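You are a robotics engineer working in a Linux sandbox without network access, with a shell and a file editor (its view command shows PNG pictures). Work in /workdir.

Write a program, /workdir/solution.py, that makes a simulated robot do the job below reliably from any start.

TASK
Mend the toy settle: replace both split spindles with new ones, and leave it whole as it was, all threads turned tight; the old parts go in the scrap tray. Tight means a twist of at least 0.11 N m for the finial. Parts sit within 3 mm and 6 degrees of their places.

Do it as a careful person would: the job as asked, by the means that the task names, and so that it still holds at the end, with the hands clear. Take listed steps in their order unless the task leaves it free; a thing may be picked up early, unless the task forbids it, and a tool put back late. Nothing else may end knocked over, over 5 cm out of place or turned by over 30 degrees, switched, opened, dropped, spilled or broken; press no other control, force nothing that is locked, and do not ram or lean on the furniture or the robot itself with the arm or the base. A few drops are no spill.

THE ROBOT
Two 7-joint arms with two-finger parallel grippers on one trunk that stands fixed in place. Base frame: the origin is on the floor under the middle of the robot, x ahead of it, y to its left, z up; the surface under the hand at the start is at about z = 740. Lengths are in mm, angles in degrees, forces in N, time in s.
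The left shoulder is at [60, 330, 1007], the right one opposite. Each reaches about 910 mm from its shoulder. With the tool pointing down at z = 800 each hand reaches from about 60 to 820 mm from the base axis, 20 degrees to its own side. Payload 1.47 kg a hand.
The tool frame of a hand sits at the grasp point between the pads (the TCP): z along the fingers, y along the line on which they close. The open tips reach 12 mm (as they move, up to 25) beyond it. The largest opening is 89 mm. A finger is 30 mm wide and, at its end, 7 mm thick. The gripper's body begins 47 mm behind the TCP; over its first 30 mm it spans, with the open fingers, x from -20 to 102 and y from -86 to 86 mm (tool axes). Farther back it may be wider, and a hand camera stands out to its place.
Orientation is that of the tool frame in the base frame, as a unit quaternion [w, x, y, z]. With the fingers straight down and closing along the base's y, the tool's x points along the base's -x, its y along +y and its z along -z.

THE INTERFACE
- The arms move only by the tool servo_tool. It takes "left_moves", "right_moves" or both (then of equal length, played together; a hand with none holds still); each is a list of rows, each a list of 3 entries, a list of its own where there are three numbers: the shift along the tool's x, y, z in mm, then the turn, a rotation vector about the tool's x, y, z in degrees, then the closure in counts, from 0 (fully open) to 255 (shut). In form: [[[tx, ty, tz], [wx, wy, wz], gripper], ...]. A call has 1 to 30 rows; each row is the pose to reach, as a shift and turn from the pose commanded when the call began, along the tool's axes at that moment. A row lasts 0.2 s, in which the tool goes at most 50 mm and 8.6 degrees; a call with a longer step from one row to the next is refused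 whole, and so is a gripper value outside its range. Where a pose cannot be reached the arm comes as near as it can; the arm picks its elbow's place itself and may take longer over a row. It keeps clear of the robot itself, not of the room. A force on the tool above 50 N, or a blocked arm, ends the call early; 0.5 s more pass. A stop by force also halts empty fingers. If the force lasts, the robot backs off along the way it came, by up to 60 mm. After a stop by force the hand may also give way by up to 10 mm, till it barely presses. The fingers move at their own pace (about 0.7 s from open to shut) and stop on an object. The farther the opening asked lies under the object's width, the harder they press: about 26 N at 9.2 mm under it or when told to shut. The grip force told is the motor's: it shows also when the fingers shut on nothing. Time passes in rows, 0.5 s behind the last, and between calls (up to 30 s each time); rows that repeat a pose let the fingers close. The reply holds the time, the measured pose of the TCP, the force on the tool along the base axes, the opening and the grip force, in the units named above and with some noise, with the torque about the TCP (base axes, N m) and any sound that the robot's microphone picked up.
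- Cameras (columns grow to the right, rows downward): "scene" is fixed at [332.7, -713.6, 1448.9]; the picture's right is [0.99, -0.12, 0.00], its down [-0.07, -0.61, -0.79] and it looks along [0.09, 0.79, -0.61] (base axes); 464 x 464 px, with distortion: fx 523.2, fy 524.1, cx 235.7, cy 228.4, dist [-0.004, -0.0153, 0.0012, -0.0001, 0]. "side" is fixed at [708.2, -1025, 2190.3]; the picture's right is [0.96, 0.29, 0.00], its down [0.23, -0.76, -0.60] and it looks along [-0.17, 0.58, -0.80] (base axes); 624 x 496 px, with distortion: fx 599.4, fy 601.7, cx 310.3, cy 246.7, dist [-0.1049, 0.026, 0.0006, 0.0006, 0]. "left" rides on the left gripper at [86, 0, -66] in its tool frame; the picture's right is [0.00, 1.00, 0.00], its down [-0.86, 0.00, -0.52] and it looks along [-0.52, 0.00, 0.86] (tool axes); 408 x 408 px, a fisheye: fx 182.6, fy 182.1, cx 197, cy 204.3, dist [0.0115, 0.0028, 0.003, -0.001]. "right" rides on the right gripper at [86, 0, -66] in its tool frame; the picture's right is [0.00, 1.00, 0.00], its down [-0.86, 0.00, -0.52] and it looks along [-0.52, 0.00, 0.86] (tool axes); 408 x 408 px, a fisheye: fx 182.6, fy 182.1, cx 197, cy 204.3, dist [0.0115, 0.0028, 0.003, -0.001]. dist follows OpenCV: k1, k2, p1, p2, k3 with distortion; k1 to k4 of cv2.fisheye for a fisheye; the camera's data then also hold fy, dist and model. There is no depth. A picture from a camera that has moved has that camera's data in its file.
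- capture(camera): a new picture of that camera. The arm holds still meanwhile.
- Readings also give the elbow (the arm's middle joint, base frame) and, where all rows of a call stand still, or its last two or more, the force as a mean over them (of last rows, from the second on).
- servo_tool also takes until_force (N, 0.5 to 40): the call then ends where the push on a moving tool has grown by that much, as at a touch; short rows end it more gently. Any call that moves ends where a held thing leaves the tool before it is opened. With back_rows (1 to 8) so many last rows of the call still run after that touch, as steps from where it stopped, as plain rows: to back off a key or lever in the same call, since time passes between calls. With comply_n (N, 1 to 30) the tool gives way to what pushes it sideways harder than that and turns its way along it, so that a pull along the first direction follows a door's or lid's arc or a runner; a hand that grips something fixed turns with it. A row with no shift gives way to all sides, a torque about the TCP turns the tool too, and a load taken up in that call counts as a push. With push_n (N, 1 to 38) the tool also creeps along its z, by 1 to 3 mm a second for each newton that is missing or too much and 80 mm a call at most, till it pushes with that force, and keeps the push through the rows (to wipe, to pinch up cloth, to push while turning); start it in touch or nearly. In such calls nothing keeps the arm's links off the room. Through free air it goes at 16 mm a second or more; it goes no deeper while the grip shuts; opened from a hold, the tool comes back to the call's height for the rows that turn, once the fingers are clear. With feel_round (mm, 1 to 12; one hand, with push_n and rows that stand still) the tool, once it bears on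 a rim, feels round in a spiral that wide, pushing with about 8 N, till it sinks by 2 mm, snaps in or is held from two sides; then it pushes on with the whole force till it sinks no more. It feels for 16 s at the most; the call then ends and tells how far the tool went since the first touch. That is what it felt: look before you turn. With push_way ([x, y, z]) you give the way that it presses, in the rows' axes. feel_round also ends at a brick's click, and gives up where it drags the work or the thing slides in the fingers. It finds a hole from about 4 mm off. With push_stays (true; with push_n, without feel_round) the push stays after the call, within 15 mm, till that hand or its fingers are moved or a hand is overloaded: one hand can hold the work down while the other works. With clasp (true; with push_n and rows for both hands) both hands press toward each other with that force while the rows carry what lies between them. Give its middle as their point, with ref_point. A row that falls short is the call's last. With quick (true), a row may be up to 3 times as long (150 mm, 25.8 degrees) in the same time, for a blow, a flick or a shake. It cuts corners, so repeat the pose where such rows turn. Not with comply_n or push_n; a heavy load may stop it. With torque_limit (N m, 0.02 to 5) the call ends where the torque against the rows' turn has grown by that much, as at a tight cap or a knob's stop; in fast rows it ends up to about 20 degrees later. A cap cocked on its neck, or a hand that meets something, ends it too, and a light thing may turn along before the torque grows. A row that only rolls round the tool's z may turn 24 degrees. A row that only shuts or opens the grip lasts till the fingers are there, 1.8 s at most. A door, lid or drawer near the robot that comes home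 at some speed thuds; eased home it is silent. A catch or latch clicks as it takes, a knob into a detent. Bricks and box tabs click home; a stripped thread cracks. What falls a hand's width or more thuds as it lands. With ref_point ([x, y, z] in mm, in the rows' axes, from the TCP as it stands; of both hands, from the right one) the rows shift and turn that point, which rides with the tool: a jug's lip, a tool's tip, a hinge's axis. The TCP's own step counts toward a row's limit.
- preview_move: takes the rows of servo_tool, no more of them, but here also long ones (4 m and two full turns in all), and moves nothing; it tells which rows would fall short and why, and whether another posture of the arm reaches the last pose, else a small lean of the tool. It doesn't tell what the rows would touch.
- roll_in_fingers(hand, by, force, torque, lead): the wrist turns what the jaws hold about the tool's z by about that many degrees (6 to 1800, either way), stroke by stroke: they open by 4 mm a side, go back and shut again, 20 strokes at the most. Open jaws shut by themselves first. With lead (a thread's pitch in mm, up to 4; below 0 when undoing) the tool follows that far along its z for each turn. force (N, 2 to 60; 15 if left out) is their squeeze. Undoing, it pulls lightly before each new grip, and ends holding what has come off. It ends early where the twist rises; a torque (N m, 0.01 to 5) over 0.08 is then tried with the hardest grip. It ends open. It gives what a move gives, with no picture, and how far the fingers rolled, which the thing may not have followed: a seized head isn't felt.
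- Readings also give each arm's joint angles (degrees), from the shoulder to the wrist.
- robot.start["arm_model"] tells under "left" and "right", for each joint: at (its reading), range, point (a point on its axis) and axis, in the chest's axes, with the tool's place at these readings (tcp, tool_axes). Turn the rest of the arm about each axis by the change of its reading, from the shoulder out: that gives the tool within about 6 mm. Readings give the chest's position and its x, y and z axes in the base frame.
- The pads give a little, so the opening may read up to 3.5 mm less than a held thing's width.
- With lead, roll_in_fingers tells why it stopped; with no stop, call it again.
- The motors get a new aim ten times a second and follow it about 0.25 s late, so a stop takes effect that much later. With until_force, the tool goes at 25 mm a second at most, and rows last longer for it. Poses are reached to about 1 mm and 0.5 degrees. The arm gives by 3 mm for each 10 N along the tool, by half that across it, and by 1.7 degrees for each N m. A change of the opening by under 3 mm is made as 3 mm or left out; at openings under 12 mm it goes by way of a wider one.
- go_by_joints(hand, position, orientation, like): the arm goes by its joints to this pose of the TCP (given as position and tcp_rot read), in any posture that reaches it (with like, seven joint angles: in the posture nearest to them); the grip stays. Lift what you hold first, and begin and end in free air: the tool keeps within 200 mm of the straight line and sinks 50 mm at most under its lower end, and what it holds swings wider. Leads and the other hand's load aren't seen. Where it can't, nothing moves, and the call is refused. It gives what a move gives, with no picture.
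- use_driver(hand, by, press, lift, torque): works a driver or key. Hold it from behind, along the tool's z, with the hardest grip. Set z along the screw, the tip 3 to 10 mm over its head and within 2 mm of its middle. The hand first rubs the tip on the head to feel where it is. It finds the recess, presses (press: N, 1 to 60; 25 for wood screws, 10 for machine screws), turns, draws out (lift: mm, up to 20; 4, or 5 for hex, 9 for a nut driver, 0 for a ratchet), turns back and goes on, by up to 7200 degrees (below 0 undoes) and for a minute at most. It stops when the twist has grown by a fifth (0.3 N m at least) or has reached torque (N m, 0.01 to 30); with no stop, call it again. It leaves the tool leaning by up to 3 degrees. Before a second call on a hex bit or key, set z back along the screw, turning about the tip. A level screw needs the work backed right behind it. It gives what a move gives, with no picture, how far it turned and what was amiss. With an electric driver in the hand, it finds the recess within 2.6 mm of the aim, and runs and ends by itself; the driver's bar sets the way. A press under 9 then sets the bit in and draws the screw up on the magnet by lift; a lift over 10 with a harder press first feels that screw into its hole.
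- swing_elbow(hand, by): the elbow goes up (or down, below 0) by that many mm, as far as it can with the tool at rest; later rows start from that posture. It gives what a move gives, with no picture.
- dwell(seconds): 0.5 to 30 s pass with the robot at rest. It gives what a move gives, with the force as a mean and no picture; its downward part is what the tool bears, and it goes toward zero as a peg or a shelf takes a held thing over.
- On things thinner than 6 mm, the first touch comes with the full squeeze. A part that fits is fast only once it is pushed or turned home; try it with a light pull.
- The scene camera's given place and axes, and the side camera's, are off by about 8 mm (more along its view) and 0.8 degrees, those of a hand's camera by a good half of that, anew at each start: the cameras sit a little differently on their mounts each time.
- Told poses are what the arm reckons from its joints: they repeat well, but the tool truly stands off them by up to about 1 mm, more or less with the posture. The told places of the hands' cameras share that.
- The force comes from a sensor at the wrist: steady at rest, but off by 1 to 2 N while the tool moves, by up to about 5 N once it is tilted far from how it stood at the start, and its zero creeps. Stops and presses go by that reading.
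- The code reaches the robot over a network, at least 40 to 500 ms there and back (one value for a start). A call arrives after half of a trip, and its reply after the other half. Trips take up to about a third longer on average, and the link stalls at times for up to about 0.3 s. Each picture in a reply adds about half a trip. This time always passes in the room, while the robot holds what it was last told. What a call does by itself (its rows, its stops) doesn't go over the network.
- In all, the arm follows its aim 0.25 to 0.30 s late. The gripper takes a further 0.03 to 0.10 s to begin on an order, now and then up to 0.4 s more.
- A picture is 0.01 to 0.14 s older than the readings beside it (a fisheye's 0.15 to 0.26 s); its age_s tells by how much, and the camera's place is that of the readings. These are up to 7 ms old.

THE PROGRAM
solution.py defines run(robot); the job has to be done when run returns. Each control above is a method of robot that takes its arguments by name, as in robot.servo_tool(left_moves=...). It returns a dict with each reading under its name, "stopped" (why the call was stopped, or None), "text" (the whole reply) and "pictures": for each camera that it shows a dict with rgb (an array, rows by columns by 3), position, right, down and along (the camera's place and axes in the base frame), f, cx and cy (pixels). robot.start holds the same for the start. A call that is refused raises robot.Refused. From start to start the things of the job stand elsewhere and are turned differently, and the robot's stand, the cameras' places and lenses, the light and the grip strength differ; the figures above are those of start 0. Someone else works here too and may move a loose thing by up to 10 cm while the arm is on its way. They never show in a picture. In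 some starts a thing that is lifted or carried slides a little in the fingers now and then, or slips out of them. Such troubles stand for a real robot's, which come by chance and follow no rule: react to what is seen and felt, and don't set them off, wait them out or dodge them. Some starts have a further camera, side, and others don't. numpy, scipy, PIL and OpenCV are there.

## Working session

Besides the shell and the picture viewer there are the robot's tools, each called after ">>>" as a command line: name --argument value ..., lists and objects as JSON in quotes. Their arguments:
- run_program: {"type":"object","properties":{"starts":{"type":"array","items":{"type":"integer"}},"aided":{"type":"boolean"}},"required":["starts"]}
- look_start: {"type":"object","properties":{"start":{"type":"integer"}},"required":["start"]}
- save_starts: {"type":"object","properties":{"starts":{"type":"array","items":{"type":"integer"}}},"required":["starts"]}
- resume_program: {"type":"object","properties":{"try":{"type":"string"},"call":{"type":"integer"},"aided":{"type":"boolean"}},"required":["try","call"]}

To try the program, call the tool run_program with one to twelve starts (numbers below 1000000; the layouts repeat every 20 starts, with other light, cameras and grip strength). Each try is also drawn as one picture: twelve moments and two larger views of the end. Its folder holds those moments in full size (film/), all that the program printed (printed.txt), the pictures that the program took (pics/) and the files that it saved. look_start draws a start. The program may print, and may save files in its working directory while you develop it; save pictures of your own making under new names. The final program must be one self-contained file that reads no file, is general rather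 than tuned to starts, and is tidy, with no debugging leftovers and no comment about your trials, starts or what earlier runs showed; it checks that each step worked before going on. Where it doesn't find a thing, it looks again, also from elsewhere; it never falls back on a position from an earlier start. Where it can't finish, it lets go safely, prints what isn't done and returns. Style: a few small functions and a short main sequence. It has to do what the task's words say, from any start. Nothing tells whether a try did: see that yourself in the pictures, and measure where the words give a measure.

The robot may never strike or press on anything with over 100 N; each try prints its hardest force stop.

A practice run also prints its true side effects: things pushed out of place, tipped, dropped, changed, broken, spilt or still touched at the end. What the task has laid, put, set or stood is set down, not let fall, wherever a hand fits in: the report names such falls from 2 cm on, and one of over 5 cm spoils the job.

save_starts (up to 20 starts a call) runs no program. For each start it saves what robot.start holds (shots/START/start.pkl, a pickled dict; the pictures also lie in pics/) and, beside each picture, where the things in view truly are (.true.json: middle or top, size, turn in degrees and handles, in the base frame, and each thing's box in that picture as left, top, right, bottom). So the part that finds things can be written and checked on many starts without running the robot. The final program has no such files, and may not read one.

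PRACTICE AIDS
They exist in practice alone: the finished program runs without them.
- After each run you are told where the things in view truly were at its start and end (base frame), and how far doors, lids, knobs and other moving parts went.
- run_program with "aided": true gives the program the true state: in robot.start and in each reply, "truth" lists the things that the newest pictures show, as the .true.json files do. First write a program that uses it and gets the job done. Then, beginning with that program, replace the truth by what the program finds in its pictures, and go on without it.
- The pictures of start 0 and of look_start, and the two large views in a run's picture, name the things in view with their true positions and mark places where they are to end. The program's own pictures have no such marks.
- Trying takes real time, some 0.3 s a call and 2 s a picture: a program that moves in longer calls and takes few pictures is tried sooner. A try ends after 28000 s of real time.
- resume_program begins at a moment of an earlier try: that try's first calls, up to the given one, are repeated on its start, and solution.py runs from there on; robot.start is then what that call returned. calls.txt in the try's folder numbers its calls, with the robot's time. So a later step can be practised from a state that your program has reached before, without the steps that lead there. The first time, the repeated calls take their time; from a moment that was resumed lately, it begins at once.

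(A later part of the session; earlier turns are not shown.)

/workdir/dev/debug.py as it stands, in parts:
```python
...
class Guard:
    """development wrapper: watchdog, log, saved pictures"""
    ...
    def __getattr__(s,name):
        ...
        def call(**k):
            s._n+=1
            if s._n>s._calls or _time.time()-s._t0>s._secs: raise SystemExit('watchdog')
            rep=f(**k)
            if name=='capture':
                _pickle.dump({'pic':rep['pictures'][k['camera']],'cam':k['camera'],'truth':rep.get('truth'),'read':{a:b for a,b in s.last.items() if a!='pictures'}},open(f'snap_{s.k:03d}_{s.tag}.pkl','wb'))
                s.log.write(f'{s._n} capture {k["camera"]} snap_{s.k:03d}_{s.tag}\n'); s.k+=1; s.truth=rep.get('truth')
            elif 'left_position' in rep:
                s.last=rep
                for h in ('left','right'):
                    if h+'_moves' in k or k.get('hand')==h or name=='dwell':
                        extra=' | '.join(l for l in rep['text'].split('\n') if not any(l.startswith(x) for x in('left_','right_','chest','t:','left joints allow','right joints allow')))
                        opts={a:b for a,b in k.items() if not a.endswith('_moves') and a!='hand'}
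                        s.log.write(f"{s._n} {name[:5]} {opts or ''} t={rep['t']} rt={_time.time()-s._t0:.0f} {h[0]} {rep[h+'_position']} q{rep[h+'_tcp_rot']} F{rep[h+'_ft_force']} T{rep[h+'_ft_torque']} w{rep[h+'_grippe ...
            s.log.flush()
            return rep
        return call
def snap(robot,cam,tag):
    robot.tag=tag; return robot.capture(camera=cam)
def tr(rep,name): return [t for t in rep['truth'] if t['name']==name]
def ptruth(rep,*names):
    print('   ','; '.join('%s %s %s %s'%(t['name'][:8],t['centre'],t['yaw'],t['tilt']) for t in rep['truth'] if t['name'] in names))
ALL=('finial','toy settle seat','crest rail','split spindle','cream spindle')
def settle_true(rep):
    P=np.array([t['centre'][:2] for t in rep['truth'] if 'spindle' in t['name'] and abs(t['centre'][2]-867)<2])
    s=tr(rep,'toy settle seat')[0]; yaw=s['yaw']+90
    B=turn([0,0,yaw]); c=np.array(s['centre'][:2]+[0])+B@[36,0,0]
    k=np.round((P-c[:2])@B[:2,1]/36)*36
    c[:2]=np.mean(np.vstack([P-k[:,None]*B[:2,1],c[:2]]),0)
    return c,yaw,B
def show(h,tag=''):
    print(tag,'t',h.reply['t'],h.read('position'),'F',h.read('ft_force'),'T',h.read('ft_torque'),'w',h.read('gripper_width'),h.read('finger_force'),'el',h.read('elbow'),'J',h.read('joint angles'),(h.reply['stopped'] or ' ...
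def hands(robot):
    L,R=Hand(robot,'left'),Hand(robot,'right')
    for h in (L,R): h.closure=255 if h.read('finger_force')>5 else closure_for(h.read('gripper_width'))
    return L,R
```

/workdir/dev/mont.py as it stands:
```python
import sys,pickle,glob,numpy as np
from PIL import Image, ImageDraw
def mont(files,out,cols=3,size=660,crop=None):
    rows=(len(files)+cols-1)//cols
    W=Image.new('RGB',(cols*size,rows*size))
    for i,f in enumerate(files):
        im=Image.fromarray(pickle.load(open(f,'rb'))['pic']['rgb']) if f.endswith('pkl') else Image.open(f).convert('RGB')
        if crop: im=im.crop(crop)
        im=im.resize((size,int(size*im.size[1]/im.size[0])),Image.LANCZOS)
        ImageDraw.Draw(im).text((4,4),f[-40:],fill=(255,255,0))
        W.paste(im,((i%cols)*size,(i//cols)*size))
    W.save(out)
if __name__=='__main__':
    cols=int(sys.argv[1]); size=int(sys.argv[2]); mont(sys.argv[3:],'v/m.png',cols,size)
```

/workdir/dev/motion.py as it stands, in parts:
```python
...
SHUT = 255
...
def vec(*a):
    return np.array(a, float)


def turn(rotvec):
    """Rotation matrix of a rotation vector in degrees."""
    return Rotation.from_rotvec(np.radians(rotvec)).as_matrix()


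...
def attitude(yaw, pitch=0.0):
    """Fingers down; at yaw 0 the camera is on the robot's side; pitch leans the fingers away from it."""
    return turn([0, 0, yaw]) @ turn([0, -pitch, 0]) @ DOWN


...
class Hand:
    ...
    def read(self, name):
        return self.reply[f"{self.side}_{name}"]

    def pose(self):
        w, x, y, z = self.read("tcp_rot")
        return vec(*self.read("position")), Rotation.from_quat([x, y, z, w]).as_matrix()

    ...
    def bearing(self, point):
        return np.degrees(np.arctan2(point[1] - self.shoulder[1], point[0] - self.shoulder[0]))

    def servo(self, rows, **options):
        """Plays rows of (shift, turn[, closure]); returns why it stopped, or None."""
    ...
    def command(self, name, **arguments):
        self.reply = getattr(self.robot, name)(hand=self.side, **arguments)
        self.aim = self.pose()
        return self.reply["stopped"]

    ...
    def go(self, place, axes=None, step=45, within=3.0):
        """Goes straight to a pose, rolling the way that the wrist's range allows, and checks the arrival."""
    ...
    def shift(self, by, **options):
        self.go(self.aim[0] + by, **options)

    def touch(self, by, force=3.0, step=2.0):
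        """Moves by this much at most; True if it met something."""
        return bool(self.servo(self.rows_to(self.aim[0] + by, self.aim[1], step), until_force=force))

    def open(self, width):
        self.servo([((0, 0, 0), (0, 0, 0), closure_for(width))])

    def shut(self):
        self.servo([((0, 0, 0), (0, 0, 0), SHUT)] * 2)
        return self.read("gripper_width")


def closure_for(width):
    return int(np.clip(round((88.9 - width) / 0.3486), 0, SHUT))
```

View /workdir/runs/007_start0/film.png

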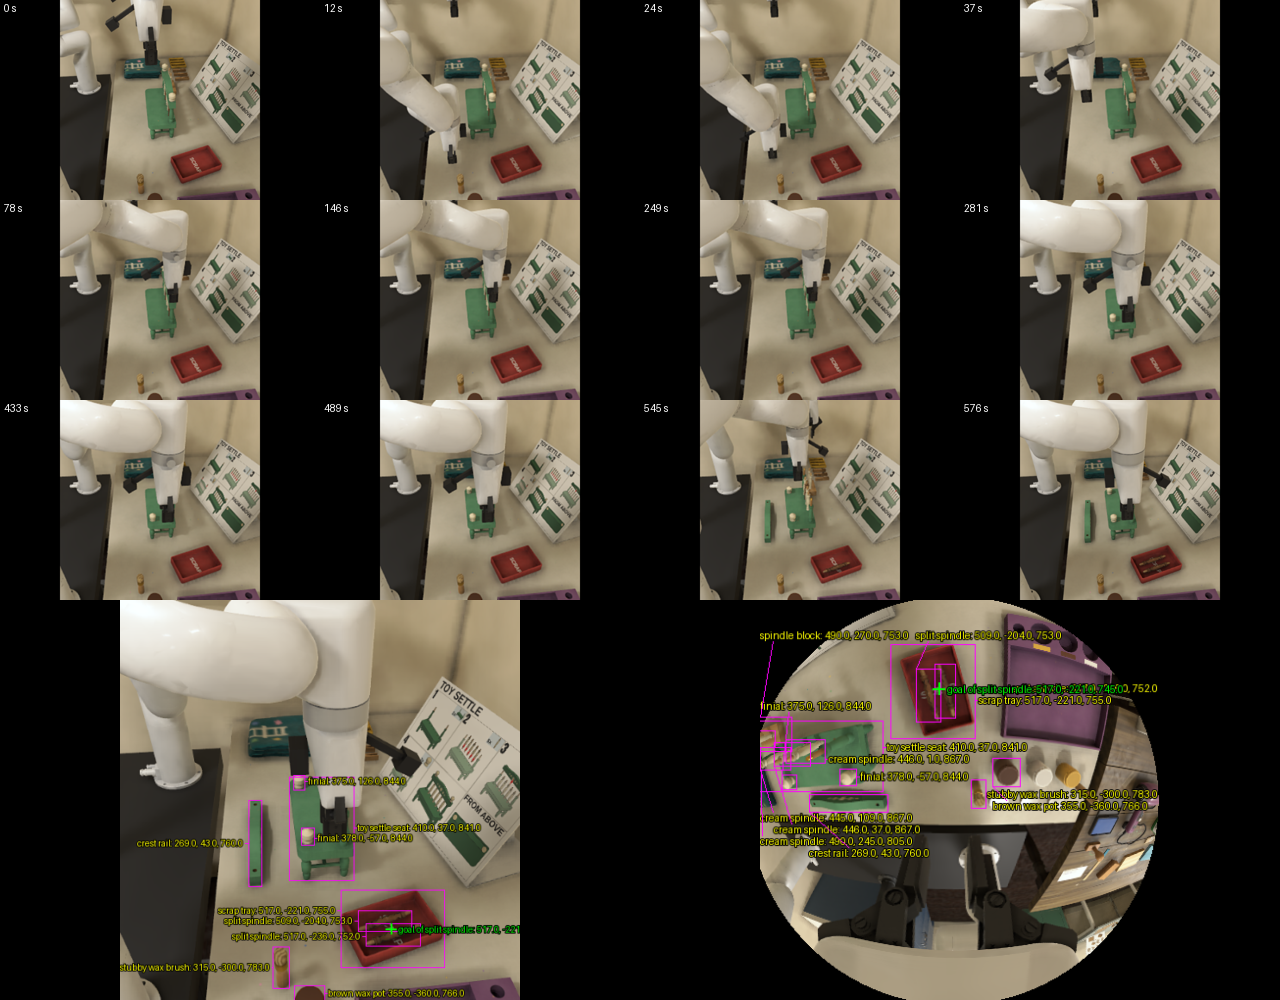

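```bash
cd /workdir; cat runs/007_start0/log.txt | cut -c1-260 | head -100; python3 dev/mont.py 4 480 runs/007_start0/snap_00[0-9]* runs/007_start0/snap_01[0-4]*
```

```text
1 servo  t=480.9 rt=5 l [451.0, 249.9, 1049.3] q[-0.001, -0.707, 0.708, 0.001] F[0.1, 0.1, -0.5] T[-0.02, 0.02, 0.02] w45.1/0.1 el[27.1, 297.0, 1301.1] J[-17.1, -17.1, 24.8, 119.1, 7.4, 76.9, -85.1] 
2 servo  t=481.8 rt=5 l [450.9, 250.4, 1049.8] q[0.002, 0.708, -0.706, -0.002] F[0.2, 0.0, -0.6] T[-0.01, 0.03, 0.02] w45.1/0.1 el[27.1, 297.0, 1301.1] J[-17.2, -17.2, 24.8, 119.1, 7.4, 76.9, -85.0] 
3 swing {'by': 100} t=482.8 rt=8 l [450.9, 250.4, 1049.7] q[0.002, 0.708, -0.706, -0.002] F[0.3, 0.0, -0.5] T[0.0, 0.04, 0.02] w45.1/0.0 el[27.1, 297.0, 1301.1] J[-17.2, -17.2, 24.8, 119.1, 7.4, 76.9, -85.0] left hand out of reach, approached as far as the arm
4 servo  t=484.5 rt=9 l [444.1, 40.9, 1030.5] q[0.0, -0.707, 0.707, -0.001] F[0.5, -0.1, -0.3] T[0.01, 0.04, 0.02] w45.1/0.1 el[103.1, 299.1, 1300.0] J[-9.1, 0.3, 46.2, 106.3, -0.2, 73.4, -52.8] 
5 capture left snap_000_rail0
6 servo  t=486.4 rt=13 l [443.7, 41.0, 943.0] q[0.003, -0.707, 0.707, -0.002] F[0.4, -0.2, -0.5] T[0.01, 0.07, 0.02] w45.1/0.0 el[124.0, 301.1, 1295.9] J[-7.6, 4.5, 45.7, 117.3, -4.0, 59.3, -50.0] 
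7 servo  t=487.3 rt=15 l [444.0, 41.5, 942.1] q[-0.002, 0.707, -0.707, 0.002] F[0.2, 0.1, -0.5] T[-0.03, 0.02, 0.02] w45.1/0.1 el[124.9, 301.0, 1296.0] J[-7.6, 4.6, 45.6, 117.4, -4.1, 59.2, -50.0] 
8 capture left snap_001_rail1
9 servo  t=489.1 rt=19 l [444.1, 41.7, 941.8] q[-0.002, 0.707, -0.707, 0.002] F[0.7, 0.0, -0.9] T[0.02, 0.05, 0.02] w24.1/26.0 el[124.9, 301.0, 1296.0] J[-7.6, 4.7, 45.6, 117.3, -4.1, 59.2, -50.0] 
10 capture left snap_002_rail2
11 servo  t=490.2 rt=24 l [444.1, 41.7, 944.2] q[-0.002, 0.707, -0.707, 0.002] F[0.5, 0.0, -2.1] T[0.02, 0.01, 0.03] w24.1/25.7 el[124.0, 301.0, 1295.9] J[-7.6, 4.5, 45.6, 117.1, -3.9, 59.6, -50.2] 
12 servo  t=491.3 rt=27 l [444.1, 40.8, 950.0] q[-0.002, 0.707, -0.707, 0.002] F[0.4, 0.6, -1.9] T[-0.03, 0.0, 0.0] w24.1/25.9 el[122.2, 300.0, 1297.0] J[-7.6, 4.1, 45.6, 116.5, -3.6, 60.5, -50.3] 
13 servo  t=492.6 rt=30 l [444.2, 42.0, 958.0] q[-0.002, 0.707, -0.707, 0.002] F[0.0, 0.0, -1.9] T[-0.01, 0.0, 0.02] w24.1/25.4 el[118.1, 300.1, 1297.0] J[-7.8, 3.3, 45.5, 115.8, -2.9, 61.7, -50.9] 
14 servo  t=493.8 rt=34 l [444.2, 41.3, 967.5] q[-0.002, 0.707, -0.707, 0.002] F[0.1, 0.0, -1.6] T[0.0, 0.02, 0.01] w24.1/25.1 el[116.0, 300.0, 1298.0] J[-7.7, 2.8, 45.5, 114.6, -2.4, 63.2, -51.2] 
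15 servo  t=496.3 rt=39 l [444.0, 41.1, 1002.1] q[-0.002, 0.707, -0.707, 0.002] F[0.0, 0.2, -2.3] T[-0.02, 0.01, 0.03] w24.1/25.9 el[105.9, 299.2, 1299.0] J[-7.8, 0.9, 45.1, 110.4, -0.9, 68.7, -52.3] 
16 capture left snap_003_rail3
17 servo  t=497.8 rt=44 r [369.5, -170.1, 959.4] q[0.0, 0.001, 1.0, -0.001] F[-0.5, 0.6, 0.2] T[-0.09, -0.09, 0.01] w45.1/0.0 el[-6.0, -346.9, 1296.9] J[19.9, -23.3, 6.8, 140.9, 2.9, 62.3, -155.1] 
18 capture right snap_004_rail4
19 servo  t=499.3 rt=48 r [399.7, -250.1, 1050.2] q[0.001, 0.001, 1.0, 0.002] F[0.2, 0.5, 0.6] T[-0.09, 0.02, -0.01] w45.1/0.1 el[-14.9, -354.1, 1294.0] J[15.9, -25.5, -2.3, 127.8, -0.9, 77.5, -165.9] 
20 servo  t=500.9 rt=51 l [269.3, 42.1, 1000.7] q[-0.001, 0.707, -0.707, 0.002] F[0.2, 0.1, -1.5] T[-0.02, 0.03, 0.02] w24.1/26.0 el[-72.1, 298.9, 1272.0] J[2.2, -33.7, 42.7, 133.3, 22.9, 73.8, -56.9] 
21 servo  t=502.7 rt=56 l [269.3, 41.3, 785.4] q[0.0, -0.706, 0.708, -0.004] F[0.1, 0.1, -1.6] T[-0.03, 0.0, 0.02] w24.1/26.1 el[89.9, 287.0, 1299.9] J[-18.0, -0.1, 72.1, 152.6, 0.1, 27.1, -36.1] 
22 servo {'until_force': 3.0} t=505.0 rt=61 l [269.8, 42.2, 773.6] q[-0.001, -0.707, 0.707, -0.003] F[-0.2, 0.0, -1.2] T[0.11, -0.01, 0.06] w24.1/26.4 el[122.9, 296.7, 1295.9] J[-15.2, 6.2, 66.8, 152.5, -13.3, 25.3, -26.4] stopped in row 8 (left hand): the for
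23 servo  t=506.2 rt=63 l [269.9, 42.2, 773.6] q[-0.001, -0.707, 0.707, -0.003] F[-0.2, 0.1, -0.5] T[-0.02, -0.03, 0.03] w44.8/0.2 el[122.9, 296.7, 1295.9] J[-15.2, 6.1, 66.9, 152.5, -13.3, 25.3, -26.4] 
24 servo  t=508.6 rt=66 l [270.7, 41.8, 899.3] q[0.001, -0.706, 0.708, 0.0] F[-0.1, 0.3, -0.8] T[-0.05, -0.01, 0.03] w44.8/0.1 el[-50.0, 282.0, 1278.9] J[-2.8, -28.3, 54.3, 144.5, 27.5, 56.1, -58.3] 
25 capture left snap_005_railparked
26 servo  t=510.6 rt=69 l [400.2, 100.6, 1029.8] q[0.001, -0.706, 0.708, 0.0] F[0.2, 0.0, -0.6] T[0.0, 0.02, 0.03] w44.8/0.2 el[13.0, 280.9, 1297.2] J[-15.0, -18.8, 42.8, 120.1, 13.0, 74.2, -67.4] 
27 capture left snap_006_open
28 servo  t=512.5 rt=72 l [469.6, 290.2, 1049.4] q[-0.001, -0.706, 0.708, -0.001] F[-0.1, 0.3, -0.4] T[-0.04, -0.01, 0.03] w44.8/0.0 el[42.9, 300.1, 1303.0] J[-21.6, -14.6, 23.9, 117.2, 6.2, 76.2, -90.0] 
29 servo  t=513.6 rt=73 r [399.9, -249.8, 1050.3] q[0.001, 0.001, 1.0, 0.0] F[-0.4, 0.3, 0.1] T[-0.07, -0.09, -0.01] w26.2/0.0 el[-14.9, -354.1, 1294.0] J[16.0, -25.5, -2.2, 127.8, -0.9, 77.5, -165.7] 
30 servo  t=515.9 rt=75 r [400.1, -249.7, 1050.4] q[0.002, 1.0, -0.001, 0.003] F[-0.1, 0.8, 0.0] T[-0.13, -0.04, 0.0] w26.2/0.0 el[-27.2, -281.0, 1287.0] J[-17.2, -28.5, 24.2, 127.5, 11.3, 78.7, 2.3] 
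31 servo  t=517.5 rt=78 r [399.7, -102.2, 1010.2] q[-0.002, 1.0, 0.002, 0.001] F[-0.3, 0.5, -0.1] T[-0.1, -0.08, 0.0] w26.2/0.0 el[14.0, -281.9, 1297.2] J[-14.2, -18.5, 42.6, 123.4, 13.3, 70.8, 22.3] 
32 capture right snap_007_old0
33 servo  t=520.0 rt=81 r [382.2, -31.0, 924.9] q[0.001, 0.857, -0.003, 0.515] F[-0.4, 0.4, -0.4] T[-0.04, -0.09, -0.06] w26.2/0.0 el[-163.2, -189.1, 1144.8] J[-20.8, -61.8, 90.2, 158.6, 20.4, 3.6, 60.5] 
34 capture right snap_008_old1
35 servo  t=521.1 rt=84 r [399.7, -31.1, 895.1] q[-0.002, 0.857, 0.001, 0.515] F[-0.6, 0.1, -0.3] T[-0.02, -0.11, -0.02] w26.2/0.0 el[-139.9, -156.9, 1144.0] J[-29.6, -60.7, 97.7, 157.5, 20.5, -3.9, 62.5] 
36 servo  t=522.6 rt=86 r [433.0, -30.7, 877.4] q[-0.001, 0.858, 0.0, 0.514] F[-0.8, 0.6, 0.1] T[-0.05, -0.07, -0.08] w26.2/0.1 el[-101.0, -119.9, 1143.0] J[-41.3, -60.0, 103.2, 153.9, 19.0, -10.4, 62.6] 
37 capture right snap_009_old2
38 servo  t=524.0 rt=90 r [432.9, -30.8, 877.4] q[-0.001, 0.858, 0.0, 0.514] F[-0.7, 0.2, 0.1] T[-0.03, -0.06, -0.04] w14.7/25.4 el[-101.0, -119.9, 1143.0] J[-41.3, -59.9, 103.2, 153.9, 19.0, -10.4, 62.6] 
39 servo  t=524.9 rt=91 r [432.9, -30.7, 880.4] q[-0.001, 0.858, 0.0, 0.514] F[-0.6, 0.2, -0.3] T[-0.02, -0.1, -0.04] w14.7/25.8 el[-102.0, -121.9, 1145.1] J[-40.9, -59.7, 102.6, 154.0, 18.9, -10.1, 62.2] 
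40 servo  t=526.0 rt=93 r [433.6, -30.2, 885.4] q[-0.002, 0.858, 0.001, 0.514] F[-0.8, 0.2, -0.1] T[-0.04, -0.09, -0.05] w14.7/26.0 el[-103.0, -124.1, 1146.8] J[-40.3, -59.3, 101.6, 154.0, 18.7, -9.5, 61.7] 
41 servo  t=527.3 rt=95 r [433.2, -29.9, 893.4] q[-0.001, 0.858, 0.001, 0.514] F[-0.9, 0.3, 0.0] T[-0.03, -0.08, -0.04] w14.7/26.1 el[-104.8, -129.0, 1151.1] J[-39.2, -58.8, 99.9, 154.1, 18.4, -8.6, 60.8] 
42 servo  t=529.3 rt=97 r [433.1, -30.3, 918.5] q[-0.002, 0.858, 0.001, 0.514] F[-0.6, 0.2, -0.1] T[-0.03, -0.07, -0.03] w14.7/25.9 el[-111.1, -142.2, 1162.0] J[-35.9, -57.3, 94.5, 154.3, 17.5, -5.8, 58.0] 
43 capture right snap_010_old3
44 capture left snap_011_old3
45 servo  t=530.9 rt=100 r [393.2, -30.4, 987.3] q[-0.001, 0.858, 0.0, 0.514] F[-0.7, 0.3, -0.4] T[-0.03, -0.12, -0.04] w14.7/26.1 el[-162.4, -207.8, 1163.1] J[-17.2, -60.1, 77.3, 156.1, 16.8, 9.3, 52.6] 
46 servo  t=533.6 rt=103 r [516.6, -220.7, 980.5] q[0.011, 0.988, 0.13, -0.087] F[0.1, 1.1, 0.0] T[-0.16, -0.01, 0.02] w14.7/26.1 el[154.0, -329.9, 1289.1] J[-18.6, 9.1, 34.5, 103.9, -5.1, 78.8, 2.5] 
47 capture right snap_012_old4
48 servo  t=535.5 rt=106 r [521.4, -236.5, 790.9] q[0.012, 0.988, 0.13, -0.085] F[0.2, 0.8, 0.0] T[-0.13, 0.0, 0.03] w14.7/25.8 el[226.1, -353.9, 1253.1] J[-17.4, 25.3, 30.8, 117.5, -16.9, 51.8, 8.8] 
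49 servo {'until_force': 3.0} t=538.1 rt=109 r [521.3, -237.0, 777.7] q[0.012, 0.988, 0.13, -0.086] F[-0.3, 0.4, 0.9] T[-0.11, -0.01, 0.01] w14.7/25.9 el[233.8, -355.0, 1247.0] J[-16.8, 27.0, 29.9, 117.6, -18.0, 50.3, 9.5] stopped in row 9 (right hand): the fo
50 capture right snap_013_old5
51 servo  t=539.5 rt=111 r [521.3, -237.0, 777.7] q[0.012, 0.988, 0.13, -0.086] F[-0.3, 0.4, -0.3] T[-0.08, -0.06, 0.01] w26.2/0.0 el[233.8, -355.0, 1247.0] J[-16.8, 27.0, 29.9, 117.6, -18.0, 50.3, 9.5] 
52 servo  t=540.8 rt=112 r [520.1, -236.7, 899.2] q[0.012, 0.988, 0.13, -0.085] F[-0.1, 0.6, -0.5] T[-0.13, -0.02, 0.02] w26.2/0.1 el[175.1, -340.0, 1280.9] J[-19.5, 13.6, 33.6, 112.5, -8.5, 66.3, 3.0] 
53 capture right snap_014_old6
54 servo  t=542.3 rt=114 r [521.4, -236.2, 1009.8] q[0.012, 0.988, 0.129, -0.086] F[0.2, 0.4, -0.2] T[-0.09, 0.0, 0.0] w26.2/0.0 el[150.9, -330.9, 1290.0] J[-19.3, 8.4, 33.5, 99.7, -4.8, 83.3, 0.4] 
55 servo  t=545.1 rt=116 r [400.6, 6.3, 1010.0] q[0.002, 1.0, 0.002, -0.001] F[-0.3, 0.5, 0.1] T[-0.1, -0.07, -0.01] w26.2/0.0 el[101.1, -293.1, 1300.0] J[-2.2, 0.7, 47.1, 109.2, -0.6, 70.5, 44.9] 
56 capture right snap_015_old0
57 servo  t=547.8 rt=119 r [383.0, 77.1, 924.5] q[0.0, 0.858, -0.002, 0.514] F[-0.6, 0.1, 0.0] T[-0.02, -0.07, -0.02] w26.2/0.0 el[-49.0, -188.9, 1245.1] J[-35.3, -34.4, 96.8, 134.0, -57.2, 27.3, 120.2] 
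58 capture right snap_016_old1
59 servo  t=549.0 rt=121 r [400.6, 77.7, 895.6] q[0.001, 0.858, 0.0, 0.514] F[-0.7, 0.3, 0.0] T[-0.04, -0.08, -0.05] w26.2/0.1 el[-47.9, -157.9, 1224.0] J[-43.3, -40.1, 102.0, 132.8, -57.9, 21.5, 123.7] 
60 servo  t=551.3 rt=122 r [433.8, 77.5, 878.4] q[0.001, 0.858, 0.0, 0.514] F[-0.8, 0.3, 0.5] T[-0.04, -0.01, -0.04] w26.2/0.1 el[-35.8, -126.8, 1203.0] J[-51.6, -45.5, 104.9, 129.7, -58.6, 15.2, 125.3] 
61 servo  t=552.1 rt=123 r [432.6, 77.6, 877.5] q[0.001, 0.855, 0.0, 0.518] F[-0.7, -0.1, 0.2] T[-0.01, -0.06, 0.01] w26.2/0.2 el[-38.9, -126.1, 1200.1] J[-51.3, -46.3, 104.8, 129.8, -58.7, 15.2, 126.0] 
62 servo  t=553.0 rt=123 r [432.8, 77.5, 877.6] q[0.001, 0.858, 0.001, 0.514] F[-0.8, 0.1, 0.1] T[-0.03, -0.07, -0.02] w26.2/0.0 el[-37.2, -127.0, 1202.0] J[-51.5, -45.6, 104.9, 129.8, -58.6, 15.2, 125.4] 
63 servo  t=553.9 rt=124 r [433.1, 77.3, 877.9] q[0.001, 0.858, 0.001, 0.514] F[-0.9, 0.0, 0.2] T[-0.01, -0.07, -0.01] w26.2/0.1 el[-36.0, -126.9, 1201.8] J[-51.5, -45.6, 104.9, 129.8, -58.6, 15.1, 125.4] 
64 capture right snap_017_old2
65 servo  t=555.6 rt=126 r [433.3, 77.2, 877.9] q[-0.004, 0.857, -0.002, 0.515] F[-0.2, 1.2, 0.1] T[0.01, -0.08, -0.04] w14.7/25.8 el[-38.1, -126.0, 1201.1] J[-51.3, -46.1, 104.4, 130.0, -58.9, 14.3, 126.3] 
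66 servo  t=556.5 rt=128 r [433.5, 77.0, 881.0] q[-0.003, 0.858, -0.002, 0.514] F[-0.5, 0.8, 0.3] T[-0.02, -0.05, -0.05] w14.7/25.7 el[-36.8, -128.0, 1203.0] J[-51.1, -45.5, 104.2, 130.0, -58.8, 14.8, 125.7] 
67 servo  t=557.5 rt=129 r [433.2, 77.1, 885.8] q[-0.003, 0.858, -0.002, 0.514] F[-0.2, 0.6, -0.4] T[-0.06, -0.11, -0.09] w14.7/25.8 el[-35.1, -133.0, 1209.1] J[-51.0, -44.0, 104.1, 129.9, -59.9, 15.9, 125.7] 
68 servo  t=558.6 rt=131 r [433.5, 77.0, 893.8] q[-0.003, 0.858, -0.002, 0.514] F[-1.1, 0.3, -0.1] T[-0.04, -0.1, -0.05] w14.7/25.7 el[-33.9, -138.0, 1214.1] J[-50.2, -42.6, 103.3, 130.0, -59.7, 16.7, 124.4] 
69 servo  t=560.7 rt=134 r [433.3, 76.7, 917.9] q[-0.003, 0.858, -0.002, 0.514] F[-1.0, 0.2, -0.1] T[-0.03, -0.09, -0.04] w14.7/26.2 el[-30.9, -154.1, 1229.0] J[-47.5, -38.8, 100.4, 130.3, -59.1, 19.2, 120.5] 
70 capture right snap_018_old3
71 servo  t=562.0 rt=136 r [393.0, 76.9, 987.0] q[-0.001, 0.857, -0.001, 0.516] F[-0.8, 0.3, -0.2] T[-0.03, -0.09, -0.05] w14.7/26.0 el[-34.9, -225.0, 1269.2] J[-26.0, -27.4, 85.7, 132.0, -57.1, 33.0, 111.6] 
72 servo  t=564.6 rt=139 r [517.2, -220.6, 981.2] q[0.011, 0.987, 0.133, -0.085] F[0.0, 0.7, 0.4] T[-0.11, -0.03, 0.01] w14.7/26.1 el[148.9, -313.1, 1291.1] J[5.8, 7.6, 8.3, 103.9, -1.3, 78.4, -0.8] 
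73 capture right snap_019_old4
74 servo  t=566.5 rt=141 r [513.4, -205.6, 791.0] q[0.012, 0.988, 0.132, -0.085] F[0.0, 0.5, 0.1] T[-0.09, -0.04, 0.0] w14.7/25.1 el[215.9, -302.2, 1259.0] J[7.6, 22.0, 8.1, 118.1, -4.1, 49.9, 3.2] 
75 servo {'until_force': 3.0} t=568.9 rt=143 r [512.9, -206.1, 777.6] q[0.012, 0.988, 0.132, -0.085] F[-0.5, 0.6, 0.6] T[-0.11, -0.08, 0.01] w14.7/25.7 el[223.0, -301.0, 1255.1] J[7.7, 23.6, 8.0, 118.4, -4.4, 48.2, 3.3] stopped in row 9 (right hand): the force
76 capture right snap_020_old5
77 servo  t=570.2 rt=145 r [512.9, -206.1, 777.6] q[0.012, 0.988, 0.132, -0.085] F[-0.5, 0.9, 0.6] T[-0.15, -0.11, 0.03] w26.2/0.1 el[222.0, -301.0, 1254.9] J[7.7, 23.6, 8.0, 118.4, -4.4, 48.1, 3.3] 
78 servo  t=572.3 rt=146 r [513.2, -205.5, 899.0] q[0.012, 0.988, 0.132, -0.085] F[-0.6, 0.4, 0.3] T[-0.07, -0.11, 0.01] w26.2/0.0 el[169.1, -307.8, 1282.9] J[7.0, 11.8, 8.9, 112.5, -2.0, 65.7, 1.7] 
79 capture right snap_021_old6
80 servo  t=573.9 rt=148 r [513.4, -205.5, 1009.7] q[0.012, 0.988, 0.132, -0.085] F[-0.3, 0.3, 0.2] T[-0.06, -0.06, 0.0] w26.2/0.1 el[145.1, -311.0, 1292.0] J[7.0, 6.9, 9.0, 100.1, -1.1, 82.8, 1.1] 
81 servo  t=576.0 rt=149 r [400.3, -248.2, 1050.2] q[-0.001, 1.0, -0.001, 0.001] F[-0.1, 0.4, 0.4] T[-0.08, -0.04, -0.01] w26.2/0.1 el[-19.0, -330.9, 1294.1] J[4.9, -25.5, 6.9, 127.6, 3.1, 77.6, 10.6] 
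```

View /workdir/v/m.png

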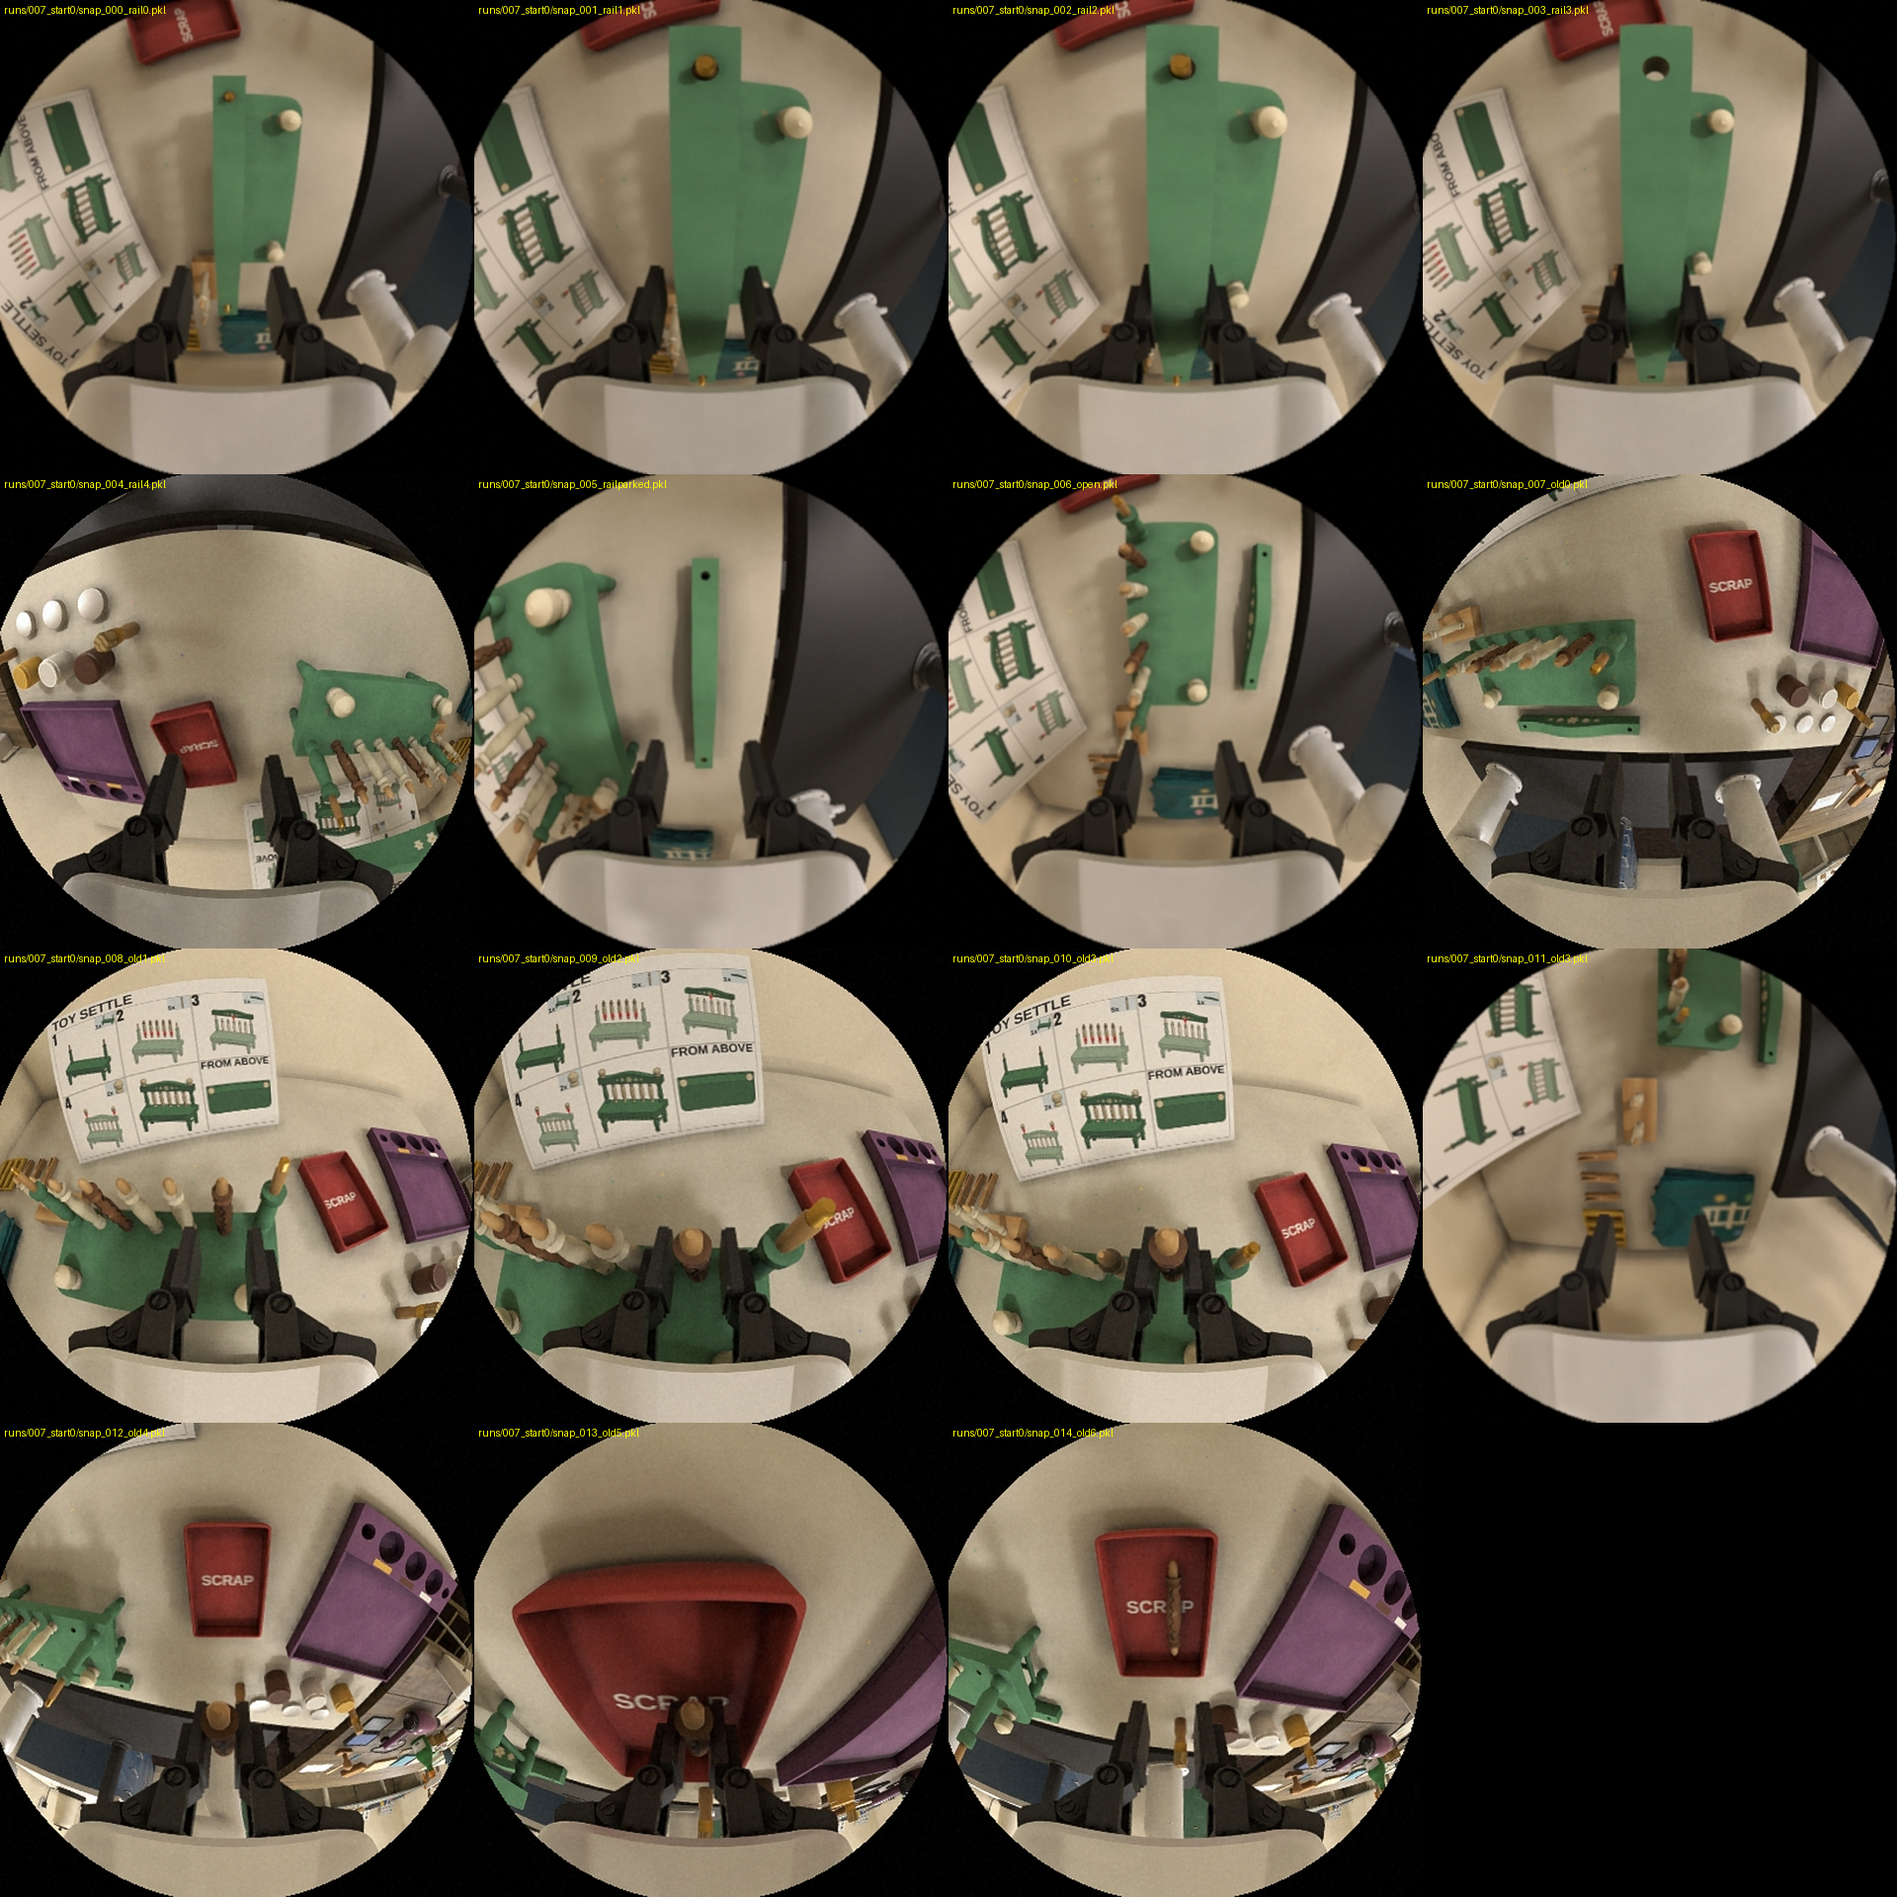

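```bash
cd /workdir/dev; python3 - <<'E'
s=open('debug.py').read()
s=s.replace("""            s.log.flush()
            return rep""","""            if rep.get('truth'):
                s.truth=rep['truth']
                line='; '.join('%s %s %s %s'%(t['name'][:6],[int(c) for c in t['centre']],int(t['yaw']),t['tilt']) for t in rep['truth'] if 'centre' in t and t['name'] in ALL+('spindle block','scrap tray'))
                items=set(line.split('; ')); new=items-getattr(s,'_seen',set()); s._seen=items
                if new: s.log.write('      T '+'; '.join(sorted(new))+'\\n')
            s.log.flush()
            return rep""")
s=s.replace("def snap(robot,cam,tag):\n    robot.tag=tag;","def snap(robot,cam,tag):\n    _time.sleep(0.3); robot.tag=tag;")
open('debug.py','w').write(s)
E
cat > e6.py <<'E'

def at(c,B,x,y,z): return np.r_[(c+B@[x,y,0])[:2],z]
def stroke(h,angle,before=(),**o):
    n=int(np.ceil(abs(angle)/23.5))
    return h.servo(list(before)+[((0,0,0),(0,0,angle*i/n)) for i in range(1,n+1)],**o)
def full_stroke(h,angle,width=38,**o):
    n=int(np.ceil(abs(angle)/23.5)); Z=(0,0,0); c=closure_for(width)
    rows=[(Z,Z,SHUT)]+[(Z,(0,0,angle*i/n),SHUT) for i in range(1,n+1)]+[(Z,(0,0,angle),SHUT),(Z,(0,0,angle),c)]+[(Z,(0,0,angle*i/n),c) for i in range(n-1,-1,-1)]
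    return h.servo(rows,**o)
def still(h): h.servo([((0,0,0),(0,0,0))]*3); return vec(*h.read('ft_force')),vec(*h.read('ft_torque'))
def nearest(rep,name,p): return min((vec(*t['centre']) for t in tr(rep,name)),key=lambda q:np.linalg.norm(q-p))
def take_finial(r,L,c,B,y):
    p=at(c,B,0,y,1005); b=L.bearing(p)
    L.go(p,attitude(b+30)); rep=snap(r,'left','fin_hover'); p=nearest(rep,'finial',p)
    L.open(40); L.go([p[0],p[1],966],step=15,within=1); snap(r,'left','fin_at')
    for k in range(6): full_stroke(L,-300)
    for k in range(4):
        L.shut(); f0,_=still(L); stroke(L,-300); f1,_=still(L)
        L.shift([0,0,2]); f2,_=still(L); L.shift([0,0,2]); f3,_=still(L); print('stroke',k+7,f0,f1,f2,f3,L.read('position'))
        if f3[2]>f0[2]-1.2: break
        L.shift([0,0,-4]); L.open(38); stroke(L,300)
    L.shift([0,0,25]); rep=snap(r,'left','fin_off'); ptruth(rep,'finial','toy settle seat')
    c,yaw,B=settle_true(rep); q=at(c,B,-71,95*np.sign(y),1000)
    L.go(q,attitude(max(yaw,L.bearing(q)+20))); L.go([q[0],q[1],870]); snap(r,'left','fin_low'); L.touch([0,0,-14]); show(L,'set finial'); L.open(45); L.go([q[0],q[1],1000])
def run(robot):
    r=Guard(robot,480,1600); L,R=hands(r)
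    c,yaw,B=settle_true(robot.start)
    rest={'left':at(c,B,20,260,1060),'right':at(c,B,-36,-300,1060)}
    L.command('swing_elbow',by=30)
    L.go(at(c,B,20,260,1100),attitude(30)); snap(r,'left','block')
    p=at(c,B,-20,-20,1020); b=R.bearing(p)
    for k in range(4): R.go(p,attitude(b-45-90*k)); snap(r,'right','cal')
    R.go(rest['right'],attitude(-180)); snap(r,'right','tray')
    p=at(c,B,-20,20,1020); b=L.bearing(p)
    for k in range(4): L.go(p,attitude(b+45+90*k)); rep=snap(r,'left','cal')
    for y in (-108,108):
        c,yaw,B=settle_true(rep); take_finial(r,L,c,B,y)
    L.go(at(c,B,0,0,1010),attitude(yaw+90)); c,yaw,B=settle_true(snap(r,'left','rail_hover'))
    L.go(c+[0,0,942],attitude(yaw+90),step=20,within=.6); L.shut(); snap(r,'left','rail_grip')
    L.shift([0,0,12],step=4); L.go(c+[0,0,1002],step=12); park=at(c,B,-170,0,1002)
    L.go(park); L.go([park[0],park[1],783]); L.touch([0,0,-20]); L.open(45); L.go(park-[0,0,100]); ptruth(snap(r,'left','railparked'),*ALL)
    L.go(park); L.go(rest['left'])
    R.open(26)
    for n,y in enumerate((-72,36)):
        R.go(at(c,B,-46,y,1010),attitude(-180,0)); c,yaw,B=settle_true(snap(r,'right','old_hover'))
        A=attitude(yaw-180,-62); s=at(c,B,0,y,872)
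        R.go(s-A[:,2]*60+[0,0,15],A); snap(r,'right','old_near')
        R.go(s-A[:,2]*12,A,step=15,within=1); R.shut(); R.shift([0,0,20],step=5); R.go(R.aim[0]+[-30,0,80]); R.go(R.aim[0]+[0,0,50]); snap(r,'right','old_held')
        t=tr(robot.start,'scrap tray')[0]; tc=vec(*t['centre'][:2],0)
        R.go(tc+[-40,0,1020],attitude(-180+t['yaw']+90,10)); t=tr(snap(r,'right','tray_hover'),'scrap tray')[0]
        q=vec(*t['centre'][:2],0)+turn([0,0,t['yaw']+90])@[0,-16+32*n,0]
        R.go(q+[0,0,787],attitude(-180+t['yaw']+90,10)); R.touch([0,0,-20]); R.open(26); R.go(q+[-30,0,1010]); ptruth(snap(r,'right','tray_after'),'split spindle')
    R.go(rest['right'],attitude(-180))
    second_half(r,L,R,c,yaw,B,park)
def second_half(r,L,R,c,yaw,B,park):
    L.open(36)
    for n,y in enumerate((-72,36)):
        L.go(at(c,B,40,230,1000),attitude(60)); rep=snap(r,'left','block_far')
        s=min((vec(*t['centre']) for t in tr(rep,'cream spindle') if t['centre'][2]<820),key=lambda q:q[1])
        L.go([s[0],s[1],900]); snap(r,'left','block_hover'); L.go([s[0],s[1],840],step=15,within=.7); L.shut(); show(L,'new grip'); snap(r,'left','new_grip')
        L.shift([0,0,20],step=5); L.go([s[0],s[1],1055]); 
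        L.go(at(c,B,-40,y,1055)); rep=snap(r,'left','new_high'); c,yaw,B=settle_true(rep)
        L.go(at(c,B,0,y,1030)); L.go(at(c,B,0,y,923),within=.6); ptruth(snap(r,'left','new_over'),'cream spindle')
        print('touch',L.touch([0,0,-26],force=3)); show(L,'inserted'); ptruth(snap(r,'left','new_in'),'cream spindle','toy settle seat')
        if L.pose()[0][2]>905:
            L.servo([((0,0,0),(0,0,0))]*3,push_n=8,feel_round=5); show(L,'felt'); print(L.reply['text'][-400:])
        L.open(28); L.go(at(c,B,0,y,1000),step=20); rep=snap(r,'left','new_after'); ptruth(rep,'cream spindle','toy settle seat'); L.open(36)
    L.go(park,attitude(yaw+90)); L.open(45); L.go(park-[0,0,130]); t=tr(snap(r,'left','rail_parked'),'crest rail')[0]
    L.go(t['centre'][:2]+[774],attitude(t['yaw']+180),step=25,within=.7); L.shut(); L.go(L.aim[0]+[0,0,230]); snap(r,'left','rail_held')
    L.go(c+[0,0,1004]); c,yaw,B=settle_true(snap(r,'left','rail_high'))
    L.go(c+[0,0,982],attitude(yaw+90),within=.5); ptruth(snap(r,'left','rail_over'),*ALL)
    for k in range(4):
        L.touch([0,0,938-L.aim[0][2]],force=4); show(L,'rail down'); ptruth(snap(r,'left','rail_down'),*ALL)
        if L.pose()[0][2]<943: break
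        L.servo([((1.2*np.cos(a)*min(1,a),1.2*np.sin(a)*min(1,a),0),(0,0,0)) for a in np.linspace(0,4*np.pi,16)]+[((0,0,0),(0,0,0))],push_n=5); show(L,'wiggled')
    L.open(45); L.go(c+[0,0,1010]); rep=snap(r,'left','rail_after'); ptruth(rep,*ALL)
    if tr(rep,'crest rail')[0]['centre'][2]>930: return
    for y in (-108,108):
        c,yaw,B=settle_true(rep); q=at(c,B,-71,95*np.sign(y),1005)
        L.go(q,attitude(max(yaw,L.bearing(q)+20))); L.go([q[0],q[1],900]); q=nearest(snap(r,'left','finp_hover'),'finial',q-[0,0,160])
        L.go([q[0],q[1],860],step=15,within=.6); L.shut(); L.shift([0,0,20]); snap(r,'left','finp_held'); L.go([q[0],q[1],1000])
        p=at(c,B,0,y,1000); L.go(p,attitude(L.bearing(p)+330)); c,yaw,B=settle_true(snap(r,'left','finp_high'))
        L.go(at(c,B,0,y,979),within=.5); ptruth(snap(r,'left','finp_over'),'finial','toy settle seat')
        L.touch([0,0,-12],force=3,step=1); show(L,'finial on'); ptruth(snap(r,'left','finp_on'),'finial','toy settle seat')
        stroke(L,300,torque_limit=0.08); show(L,'first'); print(still(L)); L.shift([0,0,2]); print(still(L)); L.shift([0,0,-2.5]); ptruth(snap(r,'left','finp_1'),'finial','toy settle seat')
        L.open(38); stroke(L,-300)
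        for k in range(5):
            L.shift([0,0,-0.8]); st=full_stroke(L,300,torque_limit=0.08); show(L,'stroke')
            if st: break
        ptruth(snap(r,'left','finp_6'),'finial','toy settle seat')
        if y<0:
            L.shut(); 
            for k in range(2):
                for j in range(2):
                    st=L.servo([((0,0,0),(0,0,5*i)) for i in range(1,31)],torque_limit=0.04); show(L,'slow'); print(L.yaw(),still(L))
                    if st: break
                if st: break
                L.open(38); stroke(L,-300); L.shut()
            for j in range(8):
                f,t=still(L); print('tight',L.yaw(),f,t)
                if abs(t[2])>0.16: break
                stroke(L,3)
            L.open(45)
        else:
            L.command('roll_in_fingers',by=720,force=15,torque=0.15,lead=1); show(L,'rolled'); print(L.reply['text'][-500:])
        L.open(45); L.go([L.aim[0][0],L.aim[0][1],1020]); rep=snap(r,'left','finp_done'); ptruth(rep,*ALL)
    L.go(at(c,B,20,260,1060),attitude(90))
E
cat motion.py debug.py e6.py > ../solution.py; python3 -c "
import ast;ast.parse(open('../solution.py').read())"
```

```text
(no output)
```

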